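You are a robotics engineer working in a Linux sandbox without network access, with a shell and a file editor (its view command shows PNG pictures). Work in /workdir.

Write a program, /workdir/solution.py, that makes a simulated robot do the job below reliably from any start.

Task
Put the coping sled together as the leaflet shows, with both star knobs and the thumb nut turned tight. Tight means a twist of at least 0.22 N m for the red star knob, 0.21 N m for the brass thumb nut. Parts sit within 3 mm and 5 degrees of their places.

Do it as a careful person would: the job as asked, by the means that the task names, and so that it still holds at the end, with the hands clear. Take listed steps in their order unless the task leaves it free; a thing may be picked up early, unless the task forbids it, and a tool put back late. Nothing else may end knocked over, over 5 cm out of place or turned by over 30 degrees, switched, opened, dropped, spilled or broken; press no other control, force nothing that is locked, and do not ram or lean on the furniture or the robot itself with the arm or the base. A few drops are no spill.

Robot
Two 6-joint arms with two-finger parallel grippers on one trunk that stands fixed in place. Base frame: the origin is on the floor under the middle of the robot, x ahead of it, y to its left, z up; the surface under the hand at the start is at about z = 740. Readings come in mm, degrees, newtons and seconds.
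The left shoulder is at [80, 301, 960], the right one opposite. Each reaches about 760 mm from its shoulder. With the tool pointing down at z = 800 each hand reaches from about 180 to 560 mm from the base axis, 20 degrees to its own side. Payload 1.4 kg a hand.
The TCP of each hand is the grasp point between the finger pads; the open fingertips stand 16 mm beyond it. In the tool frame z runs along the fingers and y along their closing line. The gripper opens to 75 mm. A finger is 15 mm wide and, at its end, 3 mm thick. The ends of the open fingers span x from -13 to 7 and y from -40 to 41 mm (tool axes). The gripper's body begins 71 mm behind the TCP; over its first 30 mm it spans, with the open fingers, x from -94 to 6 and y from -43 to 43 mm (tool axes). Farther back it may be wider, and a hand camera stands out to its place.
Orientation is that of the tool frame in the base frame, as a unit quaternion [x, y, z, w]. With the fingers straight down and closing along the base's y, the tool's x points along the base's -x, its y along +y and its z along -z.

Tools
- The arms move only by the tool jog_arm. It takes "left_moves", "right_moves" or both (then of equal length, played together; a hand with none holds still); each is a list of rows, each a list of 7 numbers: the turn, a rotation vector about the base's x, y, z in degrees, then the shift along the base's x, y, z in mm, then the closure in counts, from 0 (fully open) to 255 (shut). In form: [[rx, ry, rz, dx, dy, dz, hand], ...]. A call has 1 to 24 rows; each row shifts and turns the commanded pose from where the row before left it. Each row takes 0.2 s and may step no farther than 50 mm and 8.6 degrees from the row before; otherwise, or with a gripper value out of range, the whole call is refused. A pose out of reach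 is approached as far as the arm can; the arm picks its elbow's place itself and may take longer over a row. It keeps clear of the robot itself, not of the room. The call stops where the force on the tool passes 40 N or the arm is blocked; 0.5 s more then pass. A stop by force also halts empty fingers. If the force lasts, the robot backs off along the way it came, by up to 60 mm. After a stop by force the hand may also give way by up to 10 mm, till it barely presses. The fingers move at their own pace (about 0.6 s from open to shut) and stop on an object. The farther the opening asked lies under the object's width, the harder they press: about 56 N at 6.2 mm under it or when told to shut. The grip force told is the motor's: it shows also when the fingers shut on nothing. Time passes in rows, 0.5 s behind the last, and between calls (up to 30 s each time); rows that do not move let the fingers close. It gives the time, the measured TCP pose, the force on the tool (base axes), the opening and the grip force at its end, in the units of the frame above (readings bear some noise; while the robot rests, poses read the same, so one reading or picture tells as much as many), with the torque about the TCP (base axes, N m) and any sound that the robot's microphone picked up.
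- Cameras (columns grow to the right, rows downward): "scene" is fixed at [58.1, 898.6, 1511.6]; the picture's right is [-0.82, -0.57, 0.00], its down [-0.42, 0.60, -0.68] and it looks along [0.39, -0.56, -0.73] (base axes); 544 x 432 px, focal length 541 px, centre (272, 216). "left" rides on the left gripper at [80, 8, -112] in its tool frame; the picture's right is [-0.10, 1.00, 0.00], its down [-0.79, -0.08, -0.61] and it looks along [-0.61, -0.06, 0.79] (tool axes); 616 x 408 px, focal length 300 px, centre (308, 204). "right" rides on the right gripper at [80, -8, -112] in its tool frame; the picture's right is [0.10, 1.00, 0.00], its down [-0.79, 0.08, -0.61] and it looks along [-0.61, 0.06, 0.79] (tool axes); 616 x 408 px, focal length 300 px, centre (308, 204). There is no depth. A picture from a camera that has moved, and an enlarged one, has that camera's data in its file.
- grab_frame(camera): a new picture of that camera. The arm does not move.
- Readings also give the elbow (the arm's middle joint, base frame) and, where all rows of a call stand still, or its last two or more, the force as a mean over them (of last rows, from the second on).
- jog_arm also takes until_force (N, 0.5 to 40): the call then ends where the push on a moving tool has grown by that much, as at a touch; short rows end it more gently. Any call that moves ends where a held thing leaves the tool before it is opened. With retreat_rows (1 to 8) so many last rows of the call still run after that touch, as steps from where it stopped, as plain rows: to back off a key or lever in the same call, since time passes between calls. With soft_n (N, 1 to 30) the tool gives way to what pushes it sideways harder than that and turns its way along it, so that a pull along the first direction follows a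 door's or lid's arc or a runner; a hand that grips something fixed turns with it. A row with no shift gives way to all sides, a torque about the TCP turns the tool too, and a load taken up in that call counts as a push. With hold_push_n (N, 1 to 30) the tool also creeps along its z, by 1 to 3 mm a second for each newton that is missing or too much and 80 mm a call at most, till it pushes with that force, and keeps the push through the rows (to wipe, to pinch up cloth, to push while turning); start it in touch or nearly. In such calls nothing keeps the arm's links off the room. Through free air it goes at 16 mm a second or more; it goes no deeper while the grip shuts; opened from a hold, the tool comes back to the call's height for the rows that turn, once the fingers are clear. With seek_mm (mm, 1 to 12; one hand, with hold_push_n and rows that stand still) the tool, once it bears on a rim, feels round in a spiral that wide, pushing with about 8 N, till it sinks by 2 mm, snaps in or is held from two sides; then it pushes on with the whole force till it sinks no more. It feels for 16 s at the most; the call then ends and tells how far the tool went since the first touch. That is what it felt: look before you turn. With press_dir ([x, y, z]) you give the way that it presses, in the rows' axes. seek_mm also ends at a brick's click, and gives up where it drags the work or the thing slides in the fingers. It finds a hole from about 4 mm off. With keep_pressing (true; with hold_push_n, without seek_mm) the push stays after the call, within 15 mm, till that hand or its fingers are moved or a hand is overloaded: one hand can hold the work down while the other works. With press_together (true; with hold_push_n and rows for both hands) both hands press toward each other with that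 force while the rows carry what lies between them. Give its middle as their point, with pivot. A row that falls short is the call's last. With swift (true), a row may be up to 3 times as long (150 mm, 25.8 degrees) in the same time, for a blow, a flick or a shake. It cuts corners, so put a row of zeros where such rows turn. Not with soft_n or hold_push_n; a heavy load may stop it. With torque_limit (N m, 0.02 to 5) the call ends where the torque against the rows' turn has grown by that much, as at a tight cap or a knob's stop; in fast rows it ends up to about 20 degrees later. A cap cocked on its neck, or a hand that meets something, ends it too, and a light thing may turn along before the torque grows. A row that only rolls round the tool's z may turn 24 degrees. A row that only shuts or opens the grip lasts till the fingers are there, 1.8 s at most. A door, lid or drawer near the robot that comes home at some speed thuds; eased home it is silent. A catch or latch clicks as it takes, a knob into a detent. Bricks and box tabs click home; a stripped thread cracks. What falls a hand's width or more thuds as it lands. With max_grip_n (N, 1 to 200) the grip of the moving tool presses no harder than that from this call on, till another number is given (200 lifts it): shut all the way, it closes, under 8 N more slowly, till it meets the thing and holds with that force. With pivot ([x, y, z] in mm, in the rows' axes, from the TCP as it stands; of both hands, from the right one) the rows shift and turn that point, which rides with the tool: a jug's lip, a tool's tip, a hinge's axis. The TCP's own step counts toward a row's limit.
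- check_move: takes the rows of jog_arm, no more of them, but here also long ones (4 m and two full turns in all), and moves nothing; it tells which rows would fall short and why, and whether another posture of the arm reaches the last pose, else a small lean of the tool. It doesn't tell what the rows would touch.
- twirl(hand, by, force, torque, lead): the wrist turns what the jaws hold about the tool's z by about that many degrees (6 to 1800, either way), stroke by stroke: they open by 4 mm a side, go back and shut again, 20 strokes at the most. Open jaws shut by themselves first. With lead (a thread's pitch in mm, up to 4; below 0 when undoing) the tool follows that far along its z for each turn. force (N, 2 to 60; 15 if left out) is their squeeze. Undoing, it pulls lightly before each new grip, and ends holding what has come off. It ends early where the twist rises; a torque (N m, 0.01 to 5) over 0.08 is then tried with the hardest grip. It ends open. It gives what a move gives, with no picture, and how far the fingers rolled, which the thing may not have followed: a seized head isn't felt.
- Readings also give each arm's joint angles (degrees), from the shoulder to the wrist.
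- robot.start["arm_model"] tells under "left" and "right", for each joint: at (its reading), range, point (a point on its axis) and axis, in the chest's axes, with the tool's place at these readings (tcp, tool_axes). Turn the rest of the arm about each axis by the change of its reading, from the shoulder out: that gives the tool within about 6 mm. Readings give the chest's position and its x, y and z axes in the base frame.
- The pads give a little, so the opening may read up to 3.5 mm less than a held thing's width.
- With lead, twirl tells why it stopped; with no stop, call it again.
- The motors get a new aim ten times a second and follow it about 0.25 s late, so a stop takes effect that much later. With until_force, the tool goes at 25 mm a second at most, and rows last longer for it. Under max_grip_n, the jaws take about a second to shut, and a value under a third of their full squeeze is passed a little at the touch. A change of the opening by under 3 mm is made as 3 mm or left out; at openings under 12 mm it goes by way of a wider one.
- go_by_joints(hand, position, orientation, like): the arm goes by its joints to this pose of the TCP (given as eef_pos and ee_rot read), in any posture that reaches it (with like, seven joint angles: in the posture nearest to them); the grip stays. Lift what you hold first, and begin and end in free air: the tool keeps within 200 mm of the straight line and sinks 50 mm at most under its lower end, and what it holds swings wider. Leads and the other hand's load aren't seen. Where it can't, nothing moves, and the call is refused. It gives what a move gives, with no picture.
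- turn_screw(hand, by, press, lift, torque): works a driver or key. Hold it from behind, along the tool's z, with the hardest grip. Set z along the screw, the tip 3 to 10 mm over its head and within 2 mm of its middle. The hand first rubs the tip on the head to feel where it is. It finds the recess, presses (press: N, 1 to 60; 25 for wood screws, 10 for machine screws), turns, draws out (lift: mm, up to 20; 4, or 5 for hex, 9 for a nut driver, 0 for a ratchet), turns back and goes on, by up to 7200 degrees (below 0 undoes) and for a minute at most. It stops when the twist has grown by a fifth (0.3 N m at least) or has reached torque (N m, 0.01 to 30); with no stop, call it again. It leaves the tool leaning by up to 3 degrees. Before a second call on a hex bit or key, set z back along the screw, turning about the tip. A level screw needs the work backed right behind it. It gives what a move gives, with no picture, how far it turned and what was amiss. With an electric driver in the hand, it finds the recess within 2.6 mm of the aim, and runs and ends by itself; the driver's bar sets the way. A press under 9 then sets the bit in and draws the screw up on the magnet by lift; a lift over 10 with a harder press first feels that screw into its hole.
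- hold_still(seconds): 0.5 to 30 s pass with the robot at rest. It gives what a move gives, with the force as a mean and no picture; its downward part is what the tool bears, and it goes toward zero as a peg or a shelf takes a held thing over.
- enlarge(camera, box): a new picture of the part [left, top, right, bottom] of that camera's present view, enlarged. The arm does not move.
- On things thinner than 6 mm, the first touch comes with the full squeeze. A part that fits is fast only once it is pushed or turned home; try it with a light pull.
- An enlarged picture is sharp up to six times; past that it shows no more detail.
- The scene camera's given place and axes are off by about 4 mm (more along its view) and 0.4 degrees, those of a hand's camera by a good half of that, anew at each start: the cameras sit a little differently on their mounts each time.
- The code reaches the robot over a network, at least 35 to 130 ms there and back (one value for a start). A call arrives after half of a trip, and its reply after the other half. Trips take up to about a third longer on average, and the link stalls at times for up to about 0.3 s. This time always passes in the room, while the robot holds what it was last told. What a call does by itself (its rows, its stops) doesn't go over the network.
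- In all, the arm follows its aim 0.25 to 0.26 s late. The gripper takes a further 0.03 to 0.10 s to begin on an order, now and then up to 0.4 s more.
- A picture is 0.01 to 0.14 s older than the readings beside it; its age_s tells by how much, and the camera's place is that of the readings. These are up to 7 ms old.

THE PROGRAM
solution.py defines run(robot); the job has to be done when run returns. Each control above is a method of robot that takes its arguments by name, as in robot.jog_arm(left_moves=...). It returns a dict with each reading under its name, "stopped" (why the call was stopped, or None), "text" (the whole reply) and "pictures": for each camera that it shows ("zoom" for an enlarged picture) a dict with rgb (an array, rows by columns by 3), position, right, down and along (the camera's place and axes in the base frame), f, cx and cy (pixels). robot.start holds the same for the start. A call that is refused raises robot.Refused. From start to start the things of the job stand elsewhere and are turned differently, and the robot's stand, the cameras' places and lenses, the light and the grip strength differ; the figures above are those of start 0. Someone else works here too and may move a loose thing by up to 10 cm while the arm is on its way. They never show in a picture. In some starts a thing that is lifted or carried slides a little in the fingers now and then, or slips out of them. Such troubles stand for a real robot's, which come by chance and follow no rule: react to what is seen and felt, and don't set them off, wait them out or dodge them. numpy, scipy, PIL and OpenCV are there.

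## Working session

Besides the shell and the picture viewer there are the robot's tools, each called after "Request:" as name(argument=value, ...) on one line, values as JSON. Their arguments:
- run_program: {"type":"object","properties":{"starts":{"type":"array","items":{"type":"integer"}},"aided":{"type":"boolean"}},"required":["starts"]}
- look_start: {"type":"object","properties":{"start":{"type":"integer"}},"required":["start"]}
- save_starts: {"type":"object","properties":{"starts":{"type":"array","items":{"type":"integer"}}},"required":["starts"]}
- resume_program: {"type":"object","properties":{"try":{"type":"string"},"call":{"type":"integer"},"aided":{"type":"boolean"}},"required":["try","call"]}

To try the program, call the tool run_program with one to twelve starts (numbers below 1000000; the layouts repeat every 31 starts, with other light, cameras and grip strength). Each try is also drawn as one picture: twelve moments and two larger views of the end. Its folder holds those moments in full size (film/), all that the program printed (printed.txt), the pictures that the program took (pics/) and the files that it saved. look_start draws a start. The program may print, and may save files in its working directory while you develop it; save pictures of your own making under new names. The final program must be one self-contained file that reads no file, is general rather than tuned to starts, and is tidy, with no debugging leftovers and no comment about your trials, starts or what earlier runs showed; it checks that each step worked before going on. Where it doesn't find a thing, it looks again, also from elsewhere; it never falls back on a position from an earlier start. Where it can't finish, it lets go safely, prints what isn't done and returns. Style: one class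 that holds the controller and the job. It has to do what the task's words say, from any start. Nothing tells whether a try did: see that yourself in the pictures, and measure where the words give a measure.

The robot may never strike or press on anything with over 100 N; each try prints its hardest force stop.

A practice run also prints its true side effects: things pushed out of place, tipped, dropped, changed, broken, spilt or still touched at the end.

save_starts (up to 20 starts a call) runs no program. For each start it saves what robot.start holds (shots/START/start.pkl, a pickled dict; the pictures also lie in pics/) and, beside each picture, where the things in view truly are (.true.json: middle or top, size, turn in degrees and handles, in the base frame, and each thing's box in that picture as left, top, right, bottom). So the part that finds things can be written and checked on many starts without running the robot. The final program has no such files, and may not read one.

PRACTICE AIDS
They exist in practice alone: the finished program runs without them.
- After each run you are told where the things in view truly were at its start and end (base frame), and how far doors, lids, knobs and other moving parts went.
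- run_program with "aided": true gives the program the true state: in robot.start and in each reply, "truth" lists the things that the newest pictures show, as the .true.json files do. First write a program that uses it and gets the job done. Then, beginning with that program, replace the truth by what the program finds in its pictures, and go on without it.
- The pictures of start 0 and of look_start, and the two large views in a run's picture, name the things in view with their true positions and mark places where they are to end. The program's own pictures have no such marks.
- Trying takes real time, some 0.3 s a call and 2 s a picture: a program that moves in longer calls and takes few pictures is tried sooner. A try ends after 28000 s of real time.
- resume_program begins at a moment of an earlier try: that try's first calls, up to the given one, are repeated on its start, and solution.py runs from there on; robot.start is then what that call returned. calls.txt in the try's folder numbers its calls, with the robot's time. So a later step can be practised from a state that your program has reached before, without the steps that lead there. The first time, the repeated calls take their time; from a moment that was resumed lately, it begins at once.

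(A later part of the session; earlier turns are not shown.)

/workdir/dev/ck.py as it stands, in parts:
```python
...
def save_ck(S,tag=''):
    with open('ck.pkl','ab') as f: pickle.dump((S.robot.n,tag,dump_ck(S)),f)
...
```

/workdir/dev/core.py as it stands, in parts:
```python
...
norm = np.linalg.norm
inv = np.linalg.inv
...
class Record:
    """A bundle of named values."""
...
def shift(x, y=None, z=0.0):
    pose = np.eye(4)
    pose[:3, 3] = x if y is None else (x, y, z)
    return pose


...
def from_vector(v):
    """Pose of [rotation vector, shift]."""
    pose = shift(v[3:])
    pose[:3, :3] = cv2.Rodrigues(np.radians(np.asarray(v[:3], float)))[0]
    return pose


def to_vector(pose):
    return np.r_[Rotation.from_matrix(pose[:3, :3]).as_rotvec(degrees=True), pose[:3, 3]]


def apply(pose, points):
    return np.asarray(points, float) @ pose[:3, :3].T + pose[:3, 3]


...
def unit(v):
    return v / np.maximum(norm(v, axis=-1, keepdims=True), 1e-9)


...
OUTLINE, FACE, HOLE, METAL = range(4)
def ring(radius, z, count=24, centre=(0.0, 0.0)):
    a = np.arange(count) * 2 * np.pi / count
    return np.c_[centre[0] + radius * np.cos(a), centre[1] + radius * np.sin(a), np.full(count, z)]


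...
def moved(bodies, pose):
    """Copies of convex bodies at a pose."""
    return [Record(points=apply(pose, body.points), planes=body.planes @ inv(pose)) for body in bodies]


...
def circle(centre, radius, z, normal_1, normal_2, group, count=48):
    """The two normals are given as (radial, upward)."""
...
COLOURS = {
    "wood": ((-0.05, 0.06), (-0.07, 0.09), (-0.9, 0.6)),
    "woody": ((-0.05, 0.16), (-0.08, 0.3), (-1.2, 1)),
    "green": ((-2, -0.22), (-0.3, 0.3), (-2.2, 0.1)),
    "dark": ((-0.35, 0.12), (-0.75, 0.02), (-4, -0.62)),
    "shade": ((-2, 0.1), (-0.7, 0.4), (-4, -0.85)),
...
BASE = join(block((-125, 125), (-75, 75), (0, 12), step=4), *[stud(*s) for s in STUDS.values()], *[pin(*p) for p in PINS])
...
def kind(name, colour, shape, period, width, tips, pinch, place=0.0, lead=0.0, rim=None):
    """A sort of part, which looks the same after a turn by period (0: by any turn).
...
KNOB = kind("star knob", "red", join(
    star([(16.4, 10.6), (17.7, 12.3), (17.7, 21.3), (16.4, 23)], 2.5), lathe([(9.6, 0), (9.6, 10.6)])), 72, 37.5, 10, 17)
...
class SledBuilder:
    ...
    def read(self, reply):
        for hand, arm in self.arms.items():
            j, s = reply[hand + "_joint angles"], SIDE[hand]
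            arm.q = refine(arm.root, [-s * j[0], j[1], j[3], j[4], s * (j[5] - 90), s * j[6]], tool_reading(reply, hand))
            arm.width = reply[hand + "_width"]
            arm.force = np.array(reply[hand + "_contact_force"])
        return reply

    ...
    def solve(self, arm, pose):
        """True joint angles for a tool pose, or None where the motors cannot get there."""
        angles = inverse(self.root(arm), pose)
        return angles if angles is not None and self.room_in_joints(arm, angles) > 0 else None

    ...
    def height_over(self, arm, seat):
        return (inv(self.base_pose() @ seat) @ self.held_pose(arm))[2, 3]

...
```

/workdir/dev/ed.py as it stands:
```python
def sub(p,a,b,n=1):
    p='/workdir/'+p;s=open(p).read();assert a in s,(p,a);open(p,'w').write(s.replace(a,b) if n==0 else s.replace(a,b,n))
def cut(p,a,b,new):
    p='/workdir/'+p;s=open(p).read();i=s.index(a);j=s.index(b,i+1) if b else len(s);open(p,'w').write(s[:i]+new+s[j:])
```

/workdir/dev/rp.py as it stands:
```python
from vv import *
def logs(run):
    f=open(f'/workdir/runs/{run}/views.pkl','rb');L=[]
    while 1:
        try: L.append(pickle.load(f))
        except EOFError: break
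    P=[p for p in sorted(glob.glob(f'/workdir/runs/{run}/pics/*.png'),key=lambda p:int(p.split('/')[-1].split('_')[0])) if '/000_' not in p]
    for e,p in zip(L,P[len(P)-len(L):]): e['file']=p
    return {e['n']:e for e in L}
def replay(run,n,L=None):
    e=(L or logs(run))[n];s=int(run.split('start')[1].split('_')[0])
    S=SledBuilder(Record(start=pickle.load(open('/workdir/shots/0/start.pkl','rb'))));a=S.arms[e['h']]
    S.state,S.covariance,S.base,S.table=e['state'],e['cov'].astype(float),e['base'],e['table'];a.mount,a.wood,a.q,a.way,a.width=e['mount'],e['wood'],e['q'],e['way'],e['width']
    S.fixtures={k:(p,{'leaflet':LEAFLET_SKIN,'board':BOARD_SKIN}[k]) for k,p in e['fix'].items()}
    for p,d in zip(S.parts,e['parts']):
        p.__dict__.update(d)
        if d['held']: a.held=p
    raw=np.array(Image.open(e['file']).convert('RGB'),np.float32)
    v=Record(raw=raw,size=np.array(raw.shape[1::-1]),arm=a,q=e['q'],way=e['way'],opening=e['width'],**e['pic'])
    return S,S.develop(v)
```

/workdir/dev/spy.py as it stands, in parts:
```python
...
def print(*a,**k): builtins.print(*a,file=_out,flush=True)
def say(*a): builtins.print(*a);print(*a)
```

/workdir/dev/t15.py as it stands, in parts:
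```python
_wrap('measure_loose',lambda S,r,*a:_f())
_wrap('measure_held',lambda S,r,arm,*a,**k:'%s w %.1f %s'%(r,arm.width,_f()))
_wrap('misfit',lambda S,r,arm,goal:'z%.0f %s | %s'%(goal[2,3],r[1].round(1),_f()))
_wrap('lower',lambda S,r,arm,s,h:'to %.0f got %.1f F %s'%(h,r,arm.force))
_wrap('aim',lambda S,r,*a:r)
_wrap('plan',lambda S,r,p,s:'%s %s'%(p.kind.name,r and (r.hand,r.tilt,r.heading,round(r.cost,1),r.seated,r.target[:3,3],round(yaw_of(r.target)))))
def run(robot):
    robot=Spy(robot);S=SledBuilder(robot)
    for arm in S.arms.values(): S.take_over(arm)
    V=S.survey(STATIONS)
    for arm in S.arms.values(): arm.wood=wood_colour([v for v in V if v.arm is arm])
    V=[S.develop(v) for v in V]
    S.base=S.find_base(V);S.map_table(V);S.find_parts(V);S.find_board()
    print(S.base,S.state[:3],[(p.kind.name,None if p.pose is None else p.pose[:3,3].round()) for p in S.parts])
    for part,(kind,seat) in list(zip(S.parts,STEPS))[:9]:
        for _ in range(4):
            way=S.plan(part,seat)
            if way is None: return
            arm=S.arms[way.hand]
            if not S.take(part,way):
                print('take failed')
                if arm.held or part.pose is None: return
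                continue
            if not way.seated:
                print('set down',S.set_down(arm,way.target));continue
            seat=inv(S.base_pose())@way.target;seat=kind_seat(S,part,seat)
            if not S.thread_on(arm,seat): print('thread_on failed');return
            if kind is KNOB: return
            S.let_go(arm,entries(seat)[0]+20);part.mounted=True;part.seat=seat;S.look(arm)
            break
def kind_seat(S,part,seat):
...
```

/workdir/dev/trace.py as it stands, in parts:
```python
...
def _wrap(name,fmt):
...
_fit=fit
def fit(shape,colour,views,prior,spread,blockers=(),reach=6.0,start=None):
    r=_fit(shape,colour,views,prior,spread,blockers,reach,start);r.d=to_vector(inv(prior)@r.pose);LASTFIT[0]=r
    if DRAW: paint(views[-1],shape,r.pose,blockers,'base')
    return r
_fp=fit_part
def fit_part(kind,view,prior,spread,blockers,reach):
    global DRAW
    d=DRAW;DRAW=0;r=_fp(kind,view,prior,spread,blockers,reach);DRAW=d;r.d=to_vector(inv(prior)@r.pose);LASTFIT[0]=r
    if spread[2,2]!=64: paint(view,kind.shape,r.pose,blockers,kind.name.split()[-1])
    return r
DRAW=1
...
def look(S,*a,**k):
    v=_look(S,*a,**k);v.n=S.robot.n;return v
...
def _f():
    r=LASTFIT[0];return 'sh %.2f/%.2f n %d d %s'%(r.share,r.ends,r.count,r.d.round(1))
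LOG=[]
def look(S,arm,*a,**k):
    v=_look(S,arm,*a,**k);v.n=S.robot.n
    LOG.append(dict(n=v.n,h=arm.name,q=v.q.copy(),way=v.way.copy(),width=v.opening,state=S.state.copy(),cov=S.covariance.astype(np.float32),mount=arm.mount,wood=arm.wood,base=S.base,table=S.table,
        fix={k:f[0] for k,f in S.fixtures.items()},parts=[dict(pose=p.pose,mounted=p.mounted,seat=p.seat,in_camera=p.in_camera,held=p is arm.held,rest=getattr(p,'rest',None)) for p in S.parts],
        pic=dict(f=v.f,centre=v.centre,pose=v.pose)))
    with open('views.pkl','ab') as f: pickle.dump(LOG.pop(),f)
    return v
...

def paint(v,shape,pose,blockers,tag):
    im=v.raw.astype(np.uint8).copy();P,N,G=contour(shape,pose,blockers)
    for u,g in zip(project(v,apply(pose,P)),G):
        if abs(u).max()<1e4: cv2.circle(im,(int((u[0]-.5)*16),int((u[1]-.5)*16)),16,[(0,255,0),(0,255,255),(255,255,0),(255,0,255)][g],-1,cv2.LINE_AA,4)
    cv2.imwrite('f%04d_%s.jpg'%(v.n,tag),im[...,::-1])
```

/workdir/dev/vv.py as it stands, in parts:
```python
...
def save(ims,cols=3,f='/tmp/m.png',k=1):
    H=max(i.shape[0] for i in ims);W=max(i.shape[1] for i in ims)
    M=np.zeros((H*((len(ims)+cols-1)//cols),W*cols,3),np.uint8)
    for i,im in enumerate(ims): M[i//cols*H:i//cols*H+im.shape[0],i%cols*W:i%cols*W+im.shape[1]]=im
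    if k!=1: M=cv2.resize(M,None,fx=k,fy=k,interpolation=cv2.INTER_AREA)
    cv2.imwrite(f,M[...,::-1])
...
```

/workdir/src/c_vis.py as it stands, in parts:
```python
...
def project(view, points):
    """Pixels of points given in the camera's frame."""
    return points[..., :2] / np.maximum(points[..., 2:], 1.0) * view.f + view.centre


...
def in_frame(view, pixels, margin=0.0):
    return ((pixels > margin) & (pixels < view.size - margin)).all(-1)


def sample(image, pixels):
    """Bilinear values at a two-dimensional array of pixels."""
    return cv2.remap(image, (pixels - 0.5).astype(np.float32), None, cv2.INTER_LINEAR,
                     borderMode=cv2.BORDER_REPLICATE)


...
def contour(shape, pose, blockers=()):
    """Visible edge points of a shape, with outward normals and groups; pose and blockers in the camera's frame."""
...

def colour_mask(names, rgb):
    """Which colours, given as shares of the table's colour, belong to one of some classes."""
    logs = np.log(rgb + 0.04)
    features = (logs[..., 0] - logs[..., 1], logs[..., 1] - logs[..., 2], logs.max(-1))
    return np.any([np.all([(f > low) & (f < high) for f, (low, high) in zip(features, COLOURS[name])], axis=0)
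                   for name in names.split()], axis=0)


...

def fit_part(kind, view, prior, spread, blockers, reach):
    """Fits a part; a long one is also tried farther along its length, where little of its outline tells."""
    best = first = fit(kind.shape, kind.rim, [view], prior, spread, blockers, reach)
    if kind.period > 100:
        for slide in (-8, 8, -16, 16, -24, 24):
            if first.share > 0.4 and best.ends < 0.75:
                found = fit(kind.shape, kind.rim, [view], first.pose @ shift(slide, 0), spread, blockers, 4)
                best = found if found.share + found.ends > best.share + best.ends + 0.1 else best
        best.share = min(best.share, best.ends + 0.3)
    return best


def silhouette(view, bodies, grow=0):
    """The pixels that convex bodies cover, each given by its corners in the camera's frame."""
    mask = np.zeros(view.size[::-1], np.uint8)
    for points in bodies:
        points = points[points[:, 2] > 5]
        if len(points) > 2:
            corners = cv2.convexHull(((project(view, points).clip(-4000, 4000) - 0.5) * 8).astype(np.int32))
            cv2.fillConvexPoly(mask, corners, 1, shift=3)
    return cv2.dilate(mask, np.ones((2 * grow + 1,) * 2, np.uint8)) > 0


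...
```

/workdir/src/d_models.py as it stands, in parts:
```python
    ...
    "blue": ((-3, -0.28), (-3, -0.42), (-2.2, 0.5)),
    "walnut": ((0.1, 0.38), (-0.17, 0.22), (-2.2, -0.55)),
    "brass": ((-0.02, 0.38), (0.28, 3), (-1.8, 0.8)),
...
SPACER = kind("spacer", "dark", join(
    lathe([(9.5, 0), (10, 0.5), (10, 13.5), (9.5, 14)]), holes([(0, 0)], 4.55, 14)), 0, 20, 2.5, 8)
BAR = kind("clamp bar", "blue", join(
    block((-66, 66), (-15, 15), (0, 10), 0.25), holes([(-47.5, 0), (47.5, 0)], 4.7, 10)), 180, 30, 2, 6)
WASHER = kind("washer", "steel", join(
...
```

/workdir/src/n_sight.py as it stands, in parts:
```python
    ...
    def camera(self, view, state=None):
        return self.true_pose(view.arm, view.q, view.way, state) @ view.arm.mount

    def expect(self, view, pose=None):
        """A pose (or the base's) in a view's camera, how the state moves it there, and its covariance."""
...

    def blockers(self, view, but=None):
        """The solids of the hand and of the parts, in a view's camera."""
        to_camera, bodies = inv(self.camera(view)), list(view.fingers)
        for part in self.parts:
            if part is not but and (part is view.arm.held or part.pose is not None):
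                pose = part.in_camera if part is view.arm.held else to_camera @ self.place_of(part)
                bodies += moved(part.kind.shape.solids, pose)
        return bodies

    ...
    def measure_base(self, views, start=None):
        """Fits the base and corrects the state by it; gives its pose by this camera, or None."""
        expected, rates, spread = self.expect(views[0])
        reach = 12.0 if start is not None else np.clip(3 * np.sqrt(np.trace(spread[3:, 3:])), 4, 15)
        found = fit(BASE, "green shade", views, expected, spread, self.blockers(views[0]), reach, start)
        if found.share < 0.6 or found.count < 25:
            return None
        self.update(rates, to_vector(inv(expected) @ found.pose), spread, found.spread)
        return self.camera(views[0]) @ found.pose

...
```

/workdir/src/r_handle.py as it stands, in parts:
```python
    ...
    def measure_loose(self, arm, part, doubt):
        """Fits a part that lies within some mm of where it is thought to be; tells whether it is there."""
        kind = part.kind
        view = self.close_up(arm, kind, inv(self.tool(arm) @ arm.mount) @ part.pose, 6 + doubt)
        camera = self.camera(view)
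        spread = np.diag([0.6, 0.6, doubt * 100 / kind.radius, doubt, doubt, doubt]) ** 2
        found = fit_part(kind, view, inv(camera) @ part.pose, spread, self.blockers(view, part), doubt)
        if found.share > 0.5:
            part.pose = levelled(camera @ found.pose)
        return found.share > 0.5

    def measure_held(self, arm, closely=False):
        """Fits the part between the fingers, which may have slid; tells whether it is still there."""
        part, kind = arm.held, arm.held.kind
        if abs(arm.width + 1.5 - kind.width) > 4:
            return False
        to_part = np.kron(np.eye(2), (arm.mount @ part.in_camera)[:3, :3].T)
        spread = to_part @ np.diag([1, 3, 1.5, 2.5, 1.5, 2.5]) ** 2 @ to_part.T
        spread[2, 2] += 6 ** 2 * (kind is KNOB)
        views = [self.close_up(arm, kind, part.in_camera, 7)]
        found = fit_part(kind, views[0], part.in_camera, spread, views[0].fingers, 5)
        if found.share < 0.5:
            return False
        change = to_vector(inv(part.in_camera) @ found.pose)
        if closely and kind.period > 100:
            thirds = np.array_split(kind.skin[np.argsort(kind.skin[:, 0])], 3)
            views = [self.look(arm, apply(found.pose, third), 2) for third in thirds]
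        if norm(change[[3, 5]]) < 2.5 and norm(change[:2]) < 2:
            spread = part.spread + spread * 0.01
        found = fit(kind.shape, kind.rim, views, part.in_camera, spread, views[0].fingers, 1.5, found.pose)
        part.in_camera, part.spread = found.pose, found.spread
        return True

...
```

View /tmp/m.png

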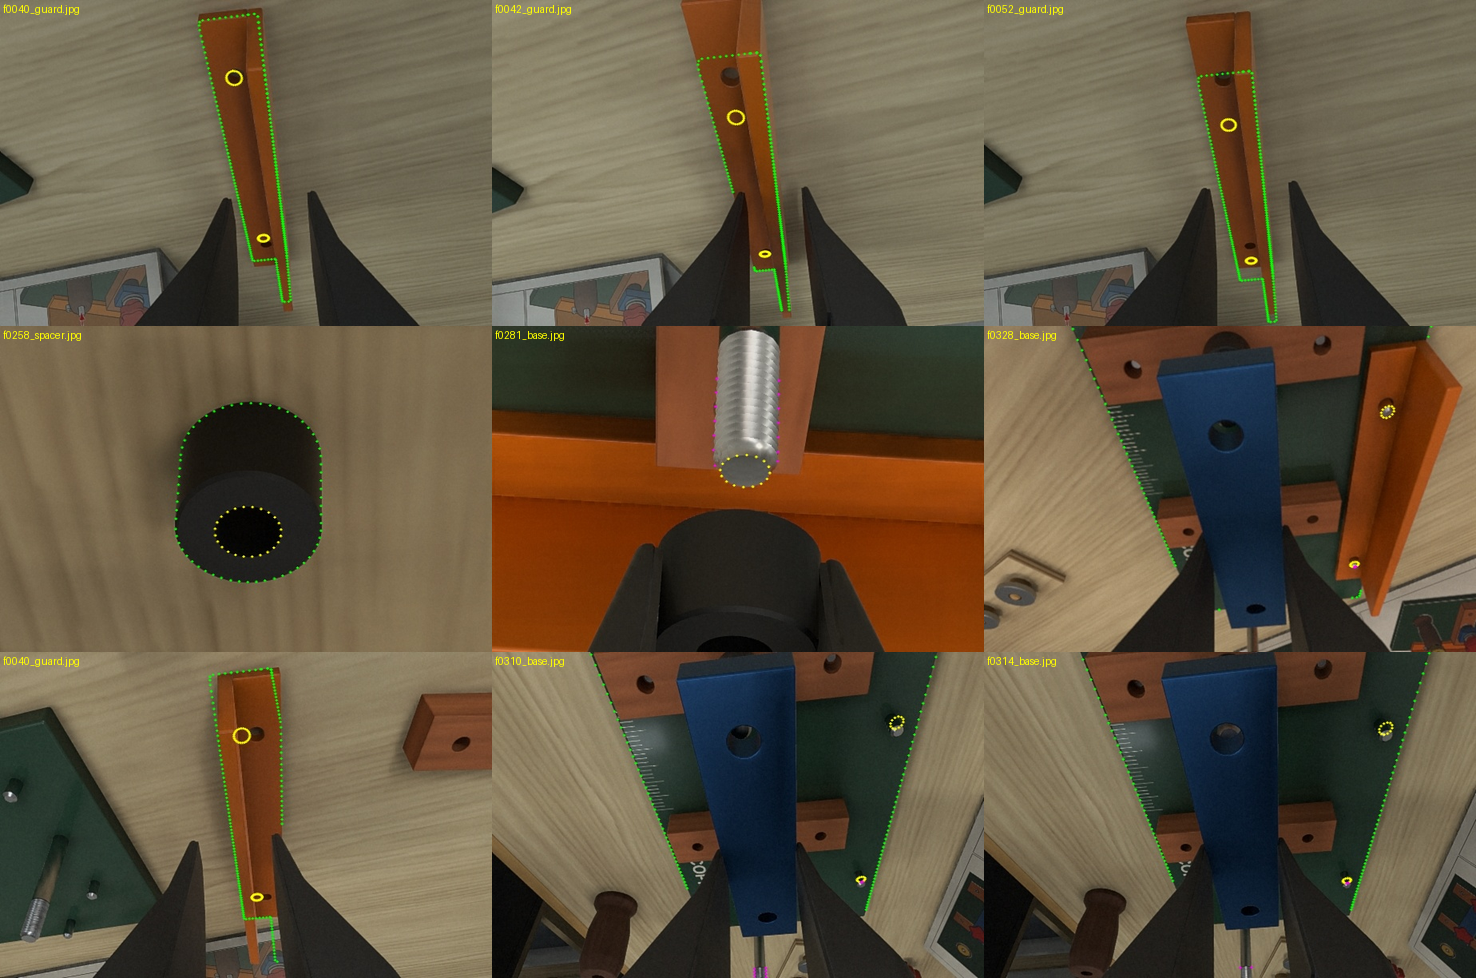

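```bash
cd /workdir && cp -r src /tmp/src_old && cat > /tmp/e.py <<'E'
from ed import *
cut('src/c_vis.py','def colour_mask','def fit_part','''def hues(rgb):
    """The redness, the yellowness and the brightness of colours given as shares of the table's colour."""
    logs = np.log(rgb + 0.04)
    return np.stack([logs[..., 0] - logs[..., 1], logs[..., 1] - logs[..., 2], logs.max(-1)], -1)


def colour_mask(names, rgb):
    """Which colours belong to one of some classes."""
    values, limits = hues(rgb), [np.array(COLOURS[name]).T for name in names.split()]
    return np.any([((values > low) & (values < high)).all(-1) for low, high in limits], axis=0)


def belonging(profiles, colour):
    """For colours sampled from inside a body to outside it: how likely each is the body's own."""
    size, half = (32, 32, 16), profiles.shape[1] // 2
    cells = (hues(profiles) / (0.06, 0.08, 0.27) + (14, 14, 12)).astype(int)
    cells = np.ravel_multi_index(np.moveaxis(cells, -1, 0), size, mode="clip")
    named = colour_mask(colour, profiles)
    own, other = (ndimage.gaussian_filter(np.bincount(cells[:, side].ravel(), weights[:, side].ravel(),
                                                      np.prod(size)).reshape(size), 0.7).ravel()[cells]
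                  for side, weights in ((slice(half - 1), 0.4 + named), (slice(half + 2, None), 1.2 - named)))
    return (own + 0.01) / (own + other + 0.02)


def find_edges(view, pixels, outward, reach, colour, outline):
    """Along each normal: the offset of the likeliest edge, and how far to trust it."""
    step = max(0.5, reach / 12)
    offsets = np.arange(-int(reach / step) - 5, int(reach / step) + 6) * step
    image = cv2.GaussianBlur(view.image, (0, 0), max(0.6, 0.8 * step))
    across = pixels[:, None] + offsets[None, :, None] * outward[:, None]
    sideways = outward[:, None, ::-1] * (1.2, -1.2)
    profile = sum(sample(image, across + k * sideways) for k in (-1, 0, 1)) / 3
    slope = norm(profile[:, 2:] - profile[:, :-2], axis=2) / (2 * step)
    low, middle, high = slope[:, 3:-5], slope[:, 4:-4], slope[:, 5:-3]
    trust = np.minimum(middle * max(step, 1) / (0.02 + 0.05 * profile[:, 5:-5].mean(2)), 1)
    if outline.any():
        own = belonging(profile[outline], colour)
        trust[outline] *= np.clip(0.8 * (own[:, :-10] + own[:, 2:-8] - own[:, 8:-2] - own[:, 10:]), 0.04, 1)
    score = trust * middle ** 0.5 * ((middle >= low) & (middle >= high)) * np.exp(-(offsets[5:-5] / reach) ** 2)
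    best = np.arange(len(pixels)), score.argmax(1)
    peak = 0.5 * (low[best] - high[best]) / np.minimum(low[best] - 2 * middle[best] + high[best], -1e-6)
    return offsets[5:-5][best[1]] + step * peak.clip(-1, 1), trust[best] * (score[best] > 0)


def match_edges(shape, colour, views, pose, blockers, reach):
    """For a shape's edge points: the point, the plane of sight that it should lie in, trust, noise, and is it outline."""
    points, normals, groups = contour(shape, pose, blockers)
    seen, matches = apply(pose, points), [np.zeros((0, 9))]
    for view in views:
        pixels = project(view, seen)
        keep = in_frame(view, pixels, 3) & (seen[:, 2] > 20) & ((groups <= FACE) | (reach < 2.5))
        if keep.any():
            scale = view.f / np.median(seen[keep, 2])
            outward, outline = unit((normals[keep] @ pose[:3, :3].T)[:, :2]), groups[keep] <= FACE
            offset, trust = find_edges(view, pixels[keep], outward, max(2.0, reach * scale), colour, outline)
            edge = (pixels[keep] + offset[:, None] * outward - view.centre) / view.f
            noise = np.full(len(trust), np.hypot(0.35 / scale, reach / 7))
            matches.append(np.c_[points[keep], unit(np.c_[outward, -(outward * edge).sum(1)]), trust, noise, outline])
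    return np.vstack(matches)


def fit(shape, colour, views, prior, spread, blockers=(), reach=6.0, start=None, riders=()):
    """Fits a shape's edges to views from one camera place, with a Gaussian prior on its pose in that camera.

    Riders are parts seated on it, whose edges count too. Gives the pose, its covariance, how many points of the
    outline agree with it, their share of the whole outline and their share of the edges that face along x.
    """
    pose, firmness = prior if start is None else start, inv(spread)
    information, count, share, ends = firmness, 0, 0.0, 0.0
    for reach in [*np.geomspace(reach, 1.0, int(np.log(reach) / 0.45) + 2), 0.8]:
        solids = {rider: moved(rider.kind.shape.solids, pose @ rider.seat) for rider in riders}
        matches = [match_edges(shape, colour, views, pose, sum(solids.values(), list(blockers)), reach)]
        for rider in riders:
            if rider.kind.span:
                others = sum((solids[other] for other in riders if other is not rider), list(blockers))
                m = match_edges(rider.kind.shape, rider.kind.rim, views, pose @ rider.seat, others, max(reach, 1.5))
                matches.append(np.c_[apply(rider.seat, m[:, :3]), m[:, 3:6], m[:, 6], np.hypot(m[:, 7], 0.5), m[:, 8]])
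        points, planes, (trust, noise, outline) = (m := np.vstack(matches))[:, :3], m[:, 3:6], m[:, 6:].T
        for _ in range(3):
            miss = (apply(pose, points) * planes).sum(1)
            local = planes @ pose[:3, :3]
            rates = np.c_[np.radians(np.cross(points, local)), local]
            weight = trust / (1 + (miss / noise) ** 2 / 2) / (2 * noise) ** 2
            information = rates.T * weight @ rates + firmness
            pull = rates.T @ (weight * miss) + firmness @ to_vector(inv(prior) @ pose)
            pose = pose @ from_vector(-np.linalg.solve(information, pull))
        agreeing = outline * (np.abs(miss) < 2.5 * noise) * (trust > 0.4)
        count, lengthwise = agreeing.sum(), local[:, 0] ** 2
        share, ends = count / max(outline.sum(), 1), agreeing @ lengthwise / max(outline @ lengthwise, 1)
    return Record(pose=pose, spread=inv(information), count=count, share=share, ends=ends)


''')
sub('src/n_sight.py','''    def blockers(self, view, but=None):''','''    def blockers(self, view, but=()):''')
sub('src/n_sight.py','if part is not but and','if part not in but and')
sub('src/n_sight.py','''        found = fit(BASE, "green shade", views, expected, spread, self.blockers(views[0]), reach, start)''','''        mounted = [part for part in self.parts if part.mounted]
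        found = fit(BASE, "green shade", views, expected, spread, self.blockers(views[0], mounted), reach, start, mounted)''')
sub('src/r_handle.py','self.blockers(view, part)','self.blockers(view, [part])')
sub('dev/trace.py','start=None):\n    r=_fit(shape,colour,views,prior,spread,blockers,reach,start)','start=None,riders=()):\n    r=_fit(shape,colour,views,prior,spread,blockers,reach,start,riders)')
sub('dev/trace.py',"    if DRAW: paint(views[-1],shape,r.pose,blockers,'base')","    if DRAW and shape is BASE: paint(views[-1],shape,r.pose,blockers,'base',riders)")
cut('dev/trace.py','def paint(v',"_wrap('measure_loose'","""def paint(v,shape,pose,blockers,tag,riders=()):
    im=v.raw.astype(np.uint8).copy()
    for sh,po,me in [(shape,pose,0)]+[(p.kind.shape,pose@p.seat,p) for p in riders if p.kind.span]:
        P,N,G=contour(sh,po,list(blockers)+[b for p in riders if p is not me for b in moved(p.kind.shape.solids,pose@p.seat)])
        for u,g in zip(project(v,apply(po,P)),G):
            if abs(u).max()<1e4: cv2.circle(im,(int((u[0]-.5)*16),int((u[1]-.5)*16)),16,[(0,255,0),(0,255,255),(255,255,0),(255,0,255)][g],-1,cv2.LINE_AA,4)
    cv2.imwrite('f%04d_%s.jpg'%(v.n,tag),im[...,::-1])
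""")
E
dev/py /tmp/e.py; tail -12 dev/trace.py | cut -c1-200
cat > dev/bm.py <<'E'
# convergence benchmark on logged views: python bm.py run...
import sys,re
from rp import *
rng=np.random.default_rng(0);np.set_printoptions(precision=1,suppress=True,linewidth=200)
stat={}
for run in sys.argv[2:]:
    L=logs(run);txt=open(f'/workdir/runs/{run}/log.txt').read();seen=set();k=0
    for n,what in re.findall(r'\[(\d+) \d+s\] (measure_loose|measure_held|misfit)',txt):
        n=int(n)
        if what not in sys.argv[1] or n not in L: continue
        if what=='misfit':
            k+=1
            if k%6: continue
            S,v=replay(run,n,L);v0=replay(run,n-1,L)[1];v0.arm=v.arm
            ex,_,sp=S.expect(v0);M=[p for p in S.parts if p.mounted];bl=S.blockers(v0,M);name='base '+S.arms[v.arm.name].held.kind.name
            sp=sp+np.diag([0,0,.3,1.5,1.5,1])**2
            f=lambda st:fit(BASE,'green shade',[v0,v],ex,sp,bl,6,st,M)
        else:
            S,v=replay(run,n,L);cam=S.camera(v)
            if what=='measure_held':
                if v.f>900 and v.arm.held.kind.span: continue
                p=v.arm.held;ex=p.in_camera;sp=np.diag([1,2,1.5,2.5,1.5,2.5])**2;bl=v.fingers
            else:
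                p=min((p for p in S.parts if p.pose is not None and not p.mounted),key=lambda p:norm(project(v,apply(inv(cam),p.pose[:3,3]))-v.size/2))
                ex=inv(cam)@p.pose;sp=np.diag([.6,.6,300/p.kind.radius,3,3,3])**2;bl=S.blockers(v,[p])
            name=what[8:]+' '+p.kind.name
            f=lambda st:fit_part(p.kind,v,st,sp,bl,5)
        t=time.time();R=[f(ex@from_vector(rng.normal(size=6)*[.3,.3,1,2,2,2]*(i>0))) for i in range(4)];t=(time.time()-t)/4
        b=max(R,key=lambda r:r.share+r.ends);D=np.array([norm(to_vector(inv(b.pose)@r.pose)[3:]) for r in R])
        print(run,n,name,'sh %.2f/%.2f'%(b.share,b.ends),'n',b.count,to_vector(inv(ex)@b.pose),D,'%.2fs'%t,'<<<' if D.max()>1.5 or b.share<.75 else '')
E
dev/py dev/bm.py "measure_loose measure_held" 025_start15 025_start1 025_start7 | cut -c4-
```

```text
    LOG.append(dict(n=v.n,h=arm.name,q=v.q.copy(),way=v.way.copy(),width=v.opening,state=S.state.copy(),cov=S.covariance.astype(np.float32),mount=arm.mount,wood=arm.wood,base=S.base,table=S.table,
        fix={k:f[0] for k,f in S.fixtures.items()},parts=[dict(pose=p.pose,mounted=p.mounted,seat=p.seat,in_camera=p.in_camera,held=p is arm.held,rest=getattr(p,'rest',None)) for p in S.parts],
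        pic=dict(f=v.f,centre=v.centre,pose=v.pose)))
    with open('views.pkl','ab') as f: pickle.dump(LOG.pop(),f)
    return v
SledBuilder.look=look

def paint(v,shape,pose,blockers,tag):
    im=v.raw.astype(np.uint8).copy();P,N,G=contour(shape,pose,blockers)
    for u,g in zip(project(v,apply(pose,P)),G):
        if abs(u).max()<1e4: cv2.circle(im,(int((u[0]-.5)*16),int((u[1]-.5)*16)),16,[(0,255,0),(0,255,255),(255,255,0),(255,0,255)][g],-1,cv2.LINE_AA,4)
    cv2.imwrite('f%04d_%s.jpg'%(v.n,tag),im[...,::-1])
_start15 40 loose chip guard sh 0.86/0.78 n 230.0 [-1.5  0.   0.1  0.8 -0.9 -7.2] [0.2 0.  0.1 0.6] 0.04s 
_start15 42 loose chip guard sh 0.98/1.00 n 208.0 [  0.3   0.   -0.2 -10.1   2.5  13.6] [15.3  0.  21.1  0. ] 0.14s <<<
_start15 45 held chip guard sh 0.33/0.03 n 109.0 [ 0.7  0.4 -0.1 -5.1  1.1 13.2] [ 2.2 19.   0.   9.8] 0.14s <<<
_start15 52 loose chip guard sh 0.87/0.78 n 232.0 [-1.2 -0.4  0.1  0.3 -0.5 -4.5] [0.3 0.3 0.7 0. ] 0.04s 
_start15 54 loose chip guard sh 0.98/1.00 n 194.0 [  0.6   0.4  -0.  -32.8   2.7  10.8] [32.5 32.5 32.5  0. ] 0.21s <<<
_start15 57 held chip guard sh 0.48/0.18 n 78.0 [-0.2  0.2 -0.7 14.6 -2.8 12.6] [14.8 27.2 18.1  0. ] 0.14s <<<
_start15 64 held chip guard sh 0.46/0.16 n 75.0 [ 0.1 -0.7  0.2 11.   0.3  1.7] [19.6 21.7 21.7  0. ] 0.14s <<<
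_start1 40 loose chip guard sh 1.00/1.00 n 267.0 [ 0.  -0.4 -0.  -1.7  0.6  2.1] [0.  0.1 0.1 0. ] 0.04s 
_start1 42 loose chip guard sh 0.94/1.00 n 221.0 [ 0.3  0.1  0.1 -1.3  0.5  1.7] [ 0.1 18.1  0.1  0. ] 0.09s <<<
_start1 45 held chip guard sh 0.98/1.00 n 119.0 [-0.1 -0.2 -0.1  0.1  0.8  0.3] [ 0.2  0.2  0.  15.8] 0.02s <<<
_start1 52 held chip guard sh 0.99/0.97 n 117.0 [-0.1 -0.2  0.1 -0.8  0.3  2. ] [0.2 0.1 0.2 0. ] 0.02s 
_start1 108 loose fence block sh 1.00/1.00 n 120.0 [-0.1  0.  -0.  -0.1  0.1 -0.2] [0.  0.1 0.  0. ] 0.03s 
_start1 110 loose fence block sh 1.00/1.00 n 120.0 [ 0.   0.1 -0.1 -0.3  0.3 -0.3] [0.  0.  0.1 0. ] 0.03s 
_start1 113 held fence block sh 1.00/1.00 n 80.0 [-0.   0.2  0.   0.2  0.2 -0.2] [0. 0. 0. 0.] 0.02s 
_start1 120 held fence block sh 1.00/1.00 n 80.0 [-0.2 -0.1  0.   0.2 -0.1  0.1] [0. 0. 0. 0.] 0.02s 
_start1 150 loose fence block sh 1.00/1.00 n 120.0 [ 0.2 -0.1  0.  -0.3  0.2  0.3] [0.  0.  0.1 0.1] 0.03s 
_start1 152 loose fence block sh 1.00/1.00 n 120.0 [ 0.1 -0.1  0.  -0.  -0.2 -0.1] [0.  0.  0.  0.1] 0.03s 
_start1 155 held fence block sh 1.00/1.00 n 79.0 [ 0.2 -0.1 -0.2 -0.3 -0.4  0.1] [0. 0. 0. 0.] 0.02s 
_start1 162 held fence block sh 0.99/0.98 n 78.0 [ 0.2  0.1 -0.  -0.3  0.1  0.2] [0. 0. 0. 0.] 0.02s 
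_start1 189 loose spacer sh 1.00/1.00 n 64.0 [ 0.1  0.2 -1.1 -2.4  1.3  2.5] [0.  0.8 0.2 7.1] 0.03s <<<
_start1 191 loose spacer sh 1.00/1.00 n 64.0 [ 0.1  0.1  3.4 -1.5 -0.2  1.5] [0.9 0.9 0.  0.9] 0.03s 
_start1 194 held spacer sh 1.00/1.00 n 29.0 [ 0.2  0.5  0.  -0.4 -0.2  0.2] [0.  0.1 0.1 0.2] 0.02s 
_start1 196 held spacer sh 1.00/1.00 n 29.0 [ 0.   0.3  0.  -0.2  0.   0.1] [0.  0.3 0.  0. ] 0.02s 
_start1 198 held spacer sh 1.00/1.00 n 29.0 [ 0.   0.2 -0.  -0.1  0.   0.1] [0.  0.2 0.  0.1] 0.02s 
_start1 228 loose spacer sh 1.00/1.00 n 64.0 [ 0.2 -0.1  1.4 -0.2 -1.9  1.9] [0.5 0.3 1.6 0. ] 0.03s <<<
_start1 230 loose spacer sh 1.00/1.00 n 64.0 [ 0.2 -0.2 -0.1 -1.3 -0.5  0.8] [0.  0.  0.4 0. ] 0.03s 
_start1 233 held spacer sh 1.00/1.00 n 32.0 [ 0.3 -0.3 -0.  -1.3 -0.2  0.4] [0.  0.  0.1 0. ] 0.02s 
_start1 238 loose spacer sh 1.00/1.00 n 64.0 [ 0.2 -0.1  2.6 -0.2 -1.5  1.4] [0.  0.7 0.7 0.1] 0.03s 
_start1 240 loose spacer sh 1.00/1.00 n 64.0 [ 0.2 -0.2 -1.4 -1.2 -3.5  2.2] [0.  0.3 0.1 0.8] 0.03s 
_start1 243 held spacer sh 1.00/1.00 n 38.0 [ 0.5 -0.3 -0.3 -1.2 -3.8  1.8] [0.3 0.3 0.  0.2] 0.02s 
_start1 248 loose spacer sh 1.00/1.00 n 64.0 [ 0.1 -0.1  0.8 -0.1 -1.4  1.5] [0.  0.9 0.1 2.1] 0.03s <<<
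_start1 250 loose spacer sh 1.00/1.00 n 64.0 [ 0.1 -0.1 -0.1 -1.8 -0.9  0.4] [0.  0.  0.4 0. ] 0.03s 
_start1 253 held spacer sh 1.00/1.00 n 35.0 [ 0.  -0.3  0.6 -1.5 -1.9  0.9] [0.3 0.  0.3 0.4] 0.02s 
_start1 258 loose spacer sh 1.00/1.00 n 64.0 [ 0.  -0.2  2.5 -0.2 -1.5  1.6] [0.  0.1 0.7 0.4] 0.03s 
_start1 260 loose spacer sh 1.00/1.00 n 64.0 [ 0.1 -0.2  0.3 -1.9 -0.7  1.5] [0. 0. 0. 0.] 0.03s 
_start1 263 held spacer sh 1.00/1.00 n 32.0 [ 0.4 -0.2 -0.  -0.5 -1.3  1.5] [0.  0.3 0.  0.1] 0.02s 
_start1 265 held spacer sh 1.00/1.00 n 32.0 [-0.2 -0.   0.7 -0.2 -1.2  0.7] [0.1 0.  0.  0.2] 0.02s 
_start1 267 held spacer sh 1.00/1.00 n 31.0 [-0.2 -0.1  1.3 -0.1 -0.5  0.3] [0.1 0.  0.1 0.1] 0.02s 
_start1 308 loose clamp bar sh 0.99/1.00 n 135.0 [ 0.6  0.9  0.2  4.7 -0.1  1.8] [4.8 4.9 4.8 0. ] 0.03s <<<
_start1 310 loose clamp bar sh 1.00/1.00 n 131.0 [-0.   0.4  0.2  6.  -0.4  3.2] [0.  3.4 3.3 0. ] 0.07s <<<
_start1 313 held clamp bar sh 1.00/1.00 n 94.0 [-0.1  0.3  0.1  4.3 -0.4  1. ] [0. 0. 0. 0.] 0.06s 
_start1 318 held clamp bar sh 1.00/1.00 n 56.0 [-0.3  0.6  0.1  3.9 -0.2  1.2] [0.  0.2 3.7 0. ] 0.08s <<<
_start1 320 held clamp bar sh 0.99/1.00 n 94.0 [-0.2 -0.2  0.  -0.  -0.1  0. ] [0.  0.  3.7 4. ] 0.05s <<<
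_start7 40 loose chip guard sh 0.67/0.82 n 96.0 [-0.4 -0.7  0.1  0.6 -0.1 -1. ] [1.  1.2 0.  2.8] 0.03s <<<
_start7 43 loose chip guard sh 1.00/1.00 n 171.0 [-0.   0.2 -0.   0.1 -0.   0.1] [0.  0.  0.1 0.5] 0.03s 
_start7 46 loose chip guard sh 0.68/0.83 n 99.0 [ 0.5 -0.5  0.  -0.6  0.2  1. ] [0.  0.9 0.2 0.2] 0.03s <<<
_start7 49 loose chip guard sh 1.00/1.00 n 174.0 [-0.   0.2 -0.   0.3  0.   0.5] [0.  0.1 0.  0.1] 0.03s 
_start7 52 loose fence block sh 1.00/1.00 n 120.0 [-0.2 -0.3 -0.  -0.5 -0.3  0.6] [0.  0.  0.  0.1] 0.03s 
_start7 54 loose fence block sh 1.00/1.00 n 120.0 [-0.2 -0.4  0.   0.6  0.6 -0.2] [0. 0. 0. 0.] 0.03s 
_start7 57 held fence block sh 1.00/1.00 n 78.0 [-0.9 -0.3 -0.3 -0.4 -1.  -0.4] [0. 0. 0. 0.] 0.02s 
_start7 64 held fence block sh 0.94/0.92 n 73.0 [ 0.  -0.  -0.1  0.  -0.  -0.1] [0. 0. 0. 0.] 0.02s 
_start7 103 loose fence block sh 1.00/1.00 n 120.0 [-0.   0.2  0.   0.1  0.1 -0.1] [0.2 0.  0.2 0.2] 0.03s 
_start7 105 loose fence block sh 0.99/0.93 n 119.0 [-0.   0.1 -0.1 -0.5  0.3 -0.5] [0.1 0.  0.  0. ] 0.03s 
_start7 108 held fence block sh 1.00/1.00 n 77.0 [ 0.1  0.3 -0.7  0.   0.7 -0.1] [0.  0.  0.1 0.1] 0.02s 
_start7 115 held fence block sh 0.96/0.94 n 74.0 [-0.1  0.1  0.  -0.1 -0.1 -0. ] [0.  0.  0.1 0. ] 0.02s 
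_start7 141 loose spacer sh 1.00/1.00 n 64.0 [ 0.4  0.3  1.8 -0.2  0.2  0.2] [1.6 0.8 0.  1.7] 0.03s <<<
_start7 143 loose spacer sh 1.00/1.00 n 64.0 [ 0.1  0.1  0.  -0.3  0.3 -0. ] [0.  0.1 1.  0.9] 0.03s 
_start7 146 held spacer sh 1.00/1.00 n 34.0 [ 0.2  0.3 -0.   0.3  0.9 -0.5] [0.  0.  0.1 0.1] 0.02s 
_start7 148 held spacer sh 1.00/1.00 n 34.0 [ 0.1  0.1  0.   0.1 -0.  -0.1] [0.  0.2 0.  0.2] 0.02s 
_start7 150 held spacer sh 1.00/1.00 n 34.0 [ 0.2  0.1  0.9 -0.1  0.1  0. ] [0.1 0.1 0.1 0. ] 0.02s 
_start7 173 loose spacer sh 1.00/1.00 n 64.0 [-0.1  0.1 -3.  -1.1 -0.9  1.8] [0.  0.6 1.9 1.1] 0.03s <<<
_start7 175 loose spacer sh 1.00/1.00 n 64.0 [ 0.   0.1  0.  -0.7  0.4  0.8] [0.  0.  0.2 1. ] 0.03s 
_start7 178 held spacer sh 1.00/1.00 n 30.0 [-0.   0.2 -0.   0.  -1.  -0.9] [0.  0.1 0.  0. ] 0.02s 
_start7 180 held spacer sh 1.00/1.00 n 30.0 [ 0.1  0.1 -0.   0.3  0.3 -0.4] [0.  0.  0.  0.3] 0.02s 
_start7 182 held spacer sh 1.00/1.00 n 30.0 [ 0.   0.1  0.   0.   0.1 -0.1] [0.  0.  0.2 0.1] 0.02s 
_start7 205 loose clamp bar sh 1.00/1.00 n 136.0 [-0.  -0.1  0.1 -4.   0.1  1.4] [3.5 3.6 0.  3.6] 0.03s <<<
_start7 207 loose clamp bar sh 0.97/0.97 n 132.0 [-0.4  1.   0.2 -0.6  2.5 -0.5] [0.  0.1 0.  0. ] 0.03s 
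_start7 210 held clamp bar sh 0.90/0.97 n 92.0 [-0.3  1.  -0.7 -0.8  0.1 -0.8] [0. 0. 0. 0.] 0.02s 
_start7 217 held clamp bar sh 1.00/1.00 n 95.0 [ 0.  -1.2  0.1 -3.1  0.1  0.5] [0.  0.1 0.  0. ] 0.04s Traceback (most recent call last):
  File "/tmp/e.py", line 102, in <module>
    cut('dev/trace.py','def paint(v',"_wrap('measure_loose'","""def paint(v,shape,pose,blockers,tag,riders=()):
    ~~~^^^^^^^^^^^^^^^^^^^^^^^^^^^^^^^^^^^^^^^^^^^^^^^^^^^^^^^^^^^^^^^^^^^^^^^^^^^^^^^^^^^^^^^^^^^^^^^^^^^^^^^^
        im=v.raw.astype(np.uint8).copy()
        ^^^^^^^^^^^^^^^^^^^^^^^^^^^^^^^^
    ...<4 lines>...
        cv2.imwrite('f%04d_%s.jpg'%(v.n,tag),im[...,::-1])
        ^^^^^^^^^^^^^^^^^^^^^^^^^^^^^^^^^^^^^^^^^^^^^^^^^^
    """)
    ^^^^
  File "/workdir/dev/ed.py", line 4, in cut
    p='/workdir/'+p;s=open(p).read();i=s.index(a);j=s.index(b,i+1) if b else len(s);open(p,'w').write(s[:i]+new+s[j:])
                                                    ~~~~~~~^^^^^^^
ValueError: substring not found
```

```bash
cd /workdir && cat > /tmp/e.py <<'E'
from ed import *
cut('dev/trace.py','def paint(v',None,"""def paint(v,shape,pose,blockers,tag,riders=()):
    im=v.raw.astype(np.uint8).copy()
    for sh,po,me in [(shape,pose,0)]+[(p.kind.shape,pose@p.seat,p) for p in riders if p.kind.span]:
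        P,N,G=contour(sh,po,list(blockers)+[b for p in riders if p is not me for b in moved(p.kind.shape.solids,pose@p.seat)])
        for u,g in zip(project(v,apply(po,P)),G):
            if abs(u).max()<1e4: cv2.circle(im,(int((u[0]-.5)*16),int((u[1]-.5)*16)),16,[(0,255,0),(0,255,255),(255,255,0),(255,0,255)][g],-1,cv2.LINE_AA,4)
    cv2.imwrite('f%04d_%s.jpg'%(v.n,tag),im[...,::-1])
""")
s=open('/workdir/dev/t15.py').read();i=s.index('def run(');head=s[:i]
head=head.replace("""_wrap('lower',lambda S,r,arm,s,h:'to %.0f got %.1f F %s'%(h,r,arm.force))""","""_wrap('lower',lambda S,r,arm,s:'%s %.1f'%(r,S.height_over(arm,s)))
_wrap('enter',lambda S,r,*a:r)
_wrap('wiggle',lambda S,r,*a:'')""").replace("r[1].round(1)","None if r[1] is None else r[1].round(1)")
open('/workdir/dev/trace.py','a').write(head)
open('/workdir/dev/t15.py','w').write(s[i:s.index('_nudge=')])
sub('dev/t15.py',"        for _ in range(4):\n","        for _ in range(4):\n            save_ck(S,'step')\n")
sub('dev/t15.py',"if kind is KNOB: return","if kind is KNOB: save_ck(S,'knob');say('knob',robot.n);return")
sub('dev/t15.py',"S.look(arm)\n","S.look(arm);say(kind.name,'done',robot.n)\n")
E
dev/py /tmp/e.py; cat > /tmp/e.py <<'E'
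from rp import *
ims=[]
for run,n,i in (('025_start15',40,0),('025_start1',310,5),('025_start7',205,5),('025_start1',189,3)):
    S,v=replay(run,n);k=S.parts[i].kind
    ims.append(v.raw.astype(np.uint8));m=colour_mask(k.rim,v.image);w=colour_mask('wood',v.image)
    ims.append(np.dstack([m*255,w*120,colour_mask('shade',v.image)*255]).astype(np.uint8))
save(ims,4,k=.6)
E
dev/py /tmp/e.py
```

```text
(no output)
```

View /tmp/m.png

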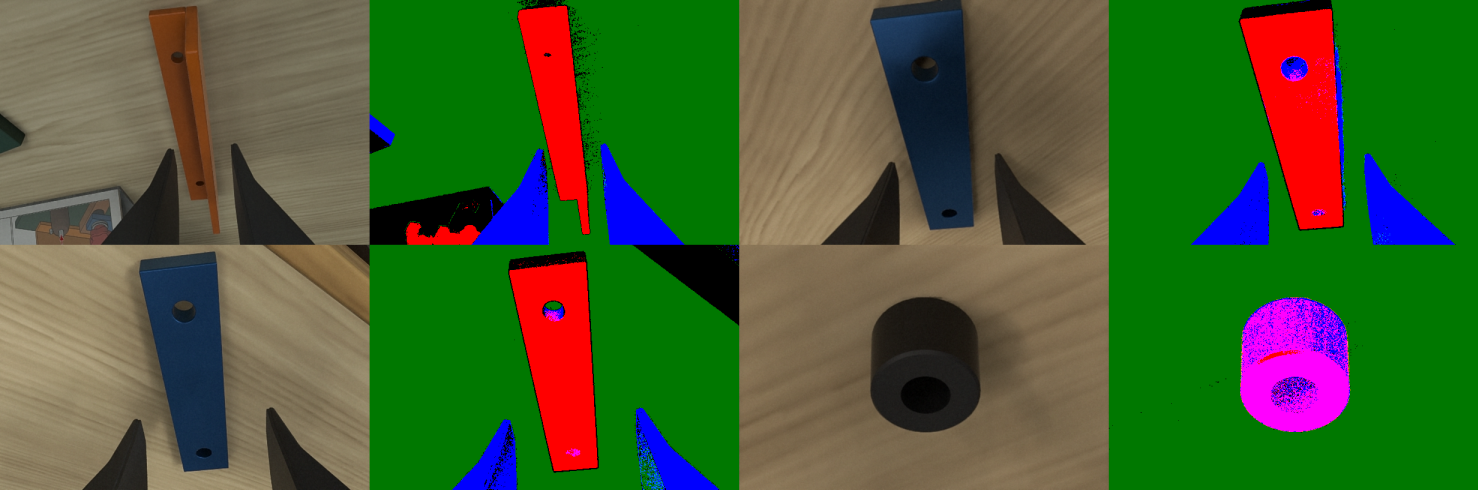

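```bash
cd /workdir && cat > /tmp/e.py <<'E'
from ed import *
sub('src/c_vis.py','''        agreeing = outline * (np.abs(miss) < 2.5 * noise) * (trust > 0.4)
        count, lengthwise = agreeing.sum(), local[:, 0] ** 2
        share, ends = count / max(outline.sum(), 1), agreeing @ lengthwise / max(outline @ lengthwise, 1)
''','''        agreeing = (np.abs(miss) < 2.5 * noise) * (trust > 0.4)
        count, lengthwise = agreeing @ outline, local[:, 0] ** 2
        share, ends = count / max(outline.sum(), 1), agreeing @ lengthwise / max(lengthwise.sum(), 1)
''')
cut('src/c_vis.py','def fit_part','def silhouette','''def fit_part(kind, view, prior, spread, blockers, reach):
    """Fits a part; until nearly all of its edges agree, it is tried again from poses round the expected one."""
    best = first = fit(kind.shape, kind.rim, [view], prior, spread, blockers, reach)
    nearer = shift(-7 * unit(prior[:3, 3]))
    if kind.span:
        starts = [depth @ prior @ shift(slide, 0) for slide in (0, 5, -5, 12, -12, 20, -20)
                  for depth in (np.eye(4), nearer, inv(nearer))][1:]
    else:
        starts = [shift(step) @ prior for step in ring(4, 0, 4)]
    for start in starts:
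        if first.share > 0.25 and best.share + best.ends < 1.85:
            found = fit(kind.shape, kind.rim, [view], prior, spread, blockers, 4, start)
            best = found if found.share + found.ends > best.share + best.ends + 0.04 else best
    best.share = min(best.share, best.ends + 0.3)
    return best


''')
sub('src/d_models.py','''    "walnut":''','''    "slate": ((-0.6, -0.08), (-0.6, -0.08), (-2.5, -0.2)),
    "walnut":''')
sub('src/d_models.py','180, 30, 2, 6)','180, 30, 2, 6,\n    rim="blue slate")')
sub('src/d_models.py','0, 20, 2.5, 8)','0, 20, 2.5, 8, rim="shade")')
E
dev/py /tmp/e.py; sed -i "s/        print(run,n,name/        stat.setdefault(name,[]).append([b.share,b.ends,(D>1.5).mean(),t])\n        if D.max()>1.5 or b.share<.75: print(run,n,name/" dev/bm.py; echo "for k,v in stat.items(): print(k,len(v),np.mean(v,0).round(2).tolist(),np.min(v,0)[:2].round(2).tolist())" >> dev/bm.py
cat > /tmp/e.py <<'E'
from rp import *
S,v=replay('025_start1',310);print(hues(v.image[15:22,280:340]).mean((0,1)))
S,v=replay('025_start7',205);print(hues(v.image[18:26,270:330]).mean((0,1)))
E
dev/py /tmp/e.py; dev/py dev/bm.py "measure_loose measure_held" 025_start15 025_start1 025_start7 | cut -c1-150
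```

```text
[-0.32 -0.39 -0.66]
[-0.29 -0.34 -0.36]
025_start15 40 loose chip guard sh 0.96/1.00 n 257.0 [ 0.5 -0.1  0.2 -5.8  1.9  6.7] [ 0.  15.6 15.7 15.7] 0.57s <<<
025_start15 42 loose chip guard sh 0.82/0.52 n 210.0 [ 0.5  0.9 -0.2 -6.4  2.4 12.4] [ 0.1  0.  15.2  0. ] 0.73s <<<
025_start15 45 held chip guard sh 0.48/0.18 n 105.0 [ 0.7  0.6 -0.1 -1.9  1.1 13.1] [0.1 3.2 0.  5.2] 0.45s <<<
025_start15 52 loose chip guard sh 0.98/1.00 n 261.0 [ 0.5 -0.1  0.1 -5.8  1.7  7.1] [13.5 13.4 13.4  0. ] 0.58s <<<
025_start15 54 loose chip guard sh 0.67/0.37 n 207.0 [-1.5  0.2 -0.  -2.4 -0.1 -0. ] [0.  0.6 0.  2.5] 0.75s <<<
025_start15 57 held chip guard sh 0.43/0.13 n 94.0 [-0.2  0.5 -0.7 -0.2 -2.7 12.2] [0.  3.7 3.3 0.1] 0.44s <<<
025_start15 64 held chip guard sh 0.52/0.22 n 92.0 [ 0.  -0.5  0.1 -5.6  0.2  1.4] [5.5 5.5 0.  3.8] 0.44s <<<
025_start1 42 loose chip guard sh 0.94/1.00 n 221.0 [ 0.3  0.1  0.1 -1.2  0.5  1.6] [ 0.  15.4  0.   0.1] 0.22s <<<
025_start1 45 held chip guard sh 0.98/1.00 n 119.0 [-0.1 -0.2 -0.1  0.1  0.8  0.3] [ 0.2  0.2  0.  15.8] 0.13s <<<
025_start1 248 loose spacer sh 1.00/1.00 n 64.0 [ 0.1 -0.1  0.8 -0.1 -1.4  1.5] [0.  0.9 0.1 1.9] 0.03s <<<
025_start7 40 loose chip guard sh 0.67/0.67 n 96.0 [-0.4 -0.7  0.1  0.6 -0.1 -1. ] [1.  1.2 0.  2.8] 0.64s <<<
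025_start7 46 loose chip guard sh 0.68/0.65 n 99.0 [ 0.5 -0.5  0.  -0.6  0.2  1. ] [0.  1.1 0.2 0.2] 0.66s <<<
025_start7 141 loose spacer sh 1.00/1.00 n 64.0 [ 0.1  0.2 -0.7 -1.   0.8  1.6] [0.  0.8 1.6 0.1] 0.03s <<<
025_start7 173 loose spacer sh 1.00/1.00 n 64.0 [-0.   0.3 -1.1 -0.8 -0.7  1.3] [0.6 0.  1.4 2.2] 0.03s <<<
loose chip guard 10 [0.87, 0.82, 0.25, 0.42] [0.67, 0.37]
held chip guard 5 [0.68, 0.48, 0.4, 0.37] [0.43, 0.13]
loose fence block 8 [1.0, 1.0, 0.0, 0.03] [0.99, 0.97]
held fence block 8 [0.99, 0.99, 0.0, 0.02] [0.94, 0.97]
loose spacer 14 [1.0, 1.0, 0.05, 0.03] [1.0, 1.0]
held spacer 15 [1.0, 1.0, 0.0, 0.02] [1.0, 1.0]
loose clamp bar 4 [1.0, 0.97, 0.0, 0.07] [0.99, 0.92]
held clamp bar 5 [1.0, 0.91, 0.0, 0.2] [0.99, 0.8]
```

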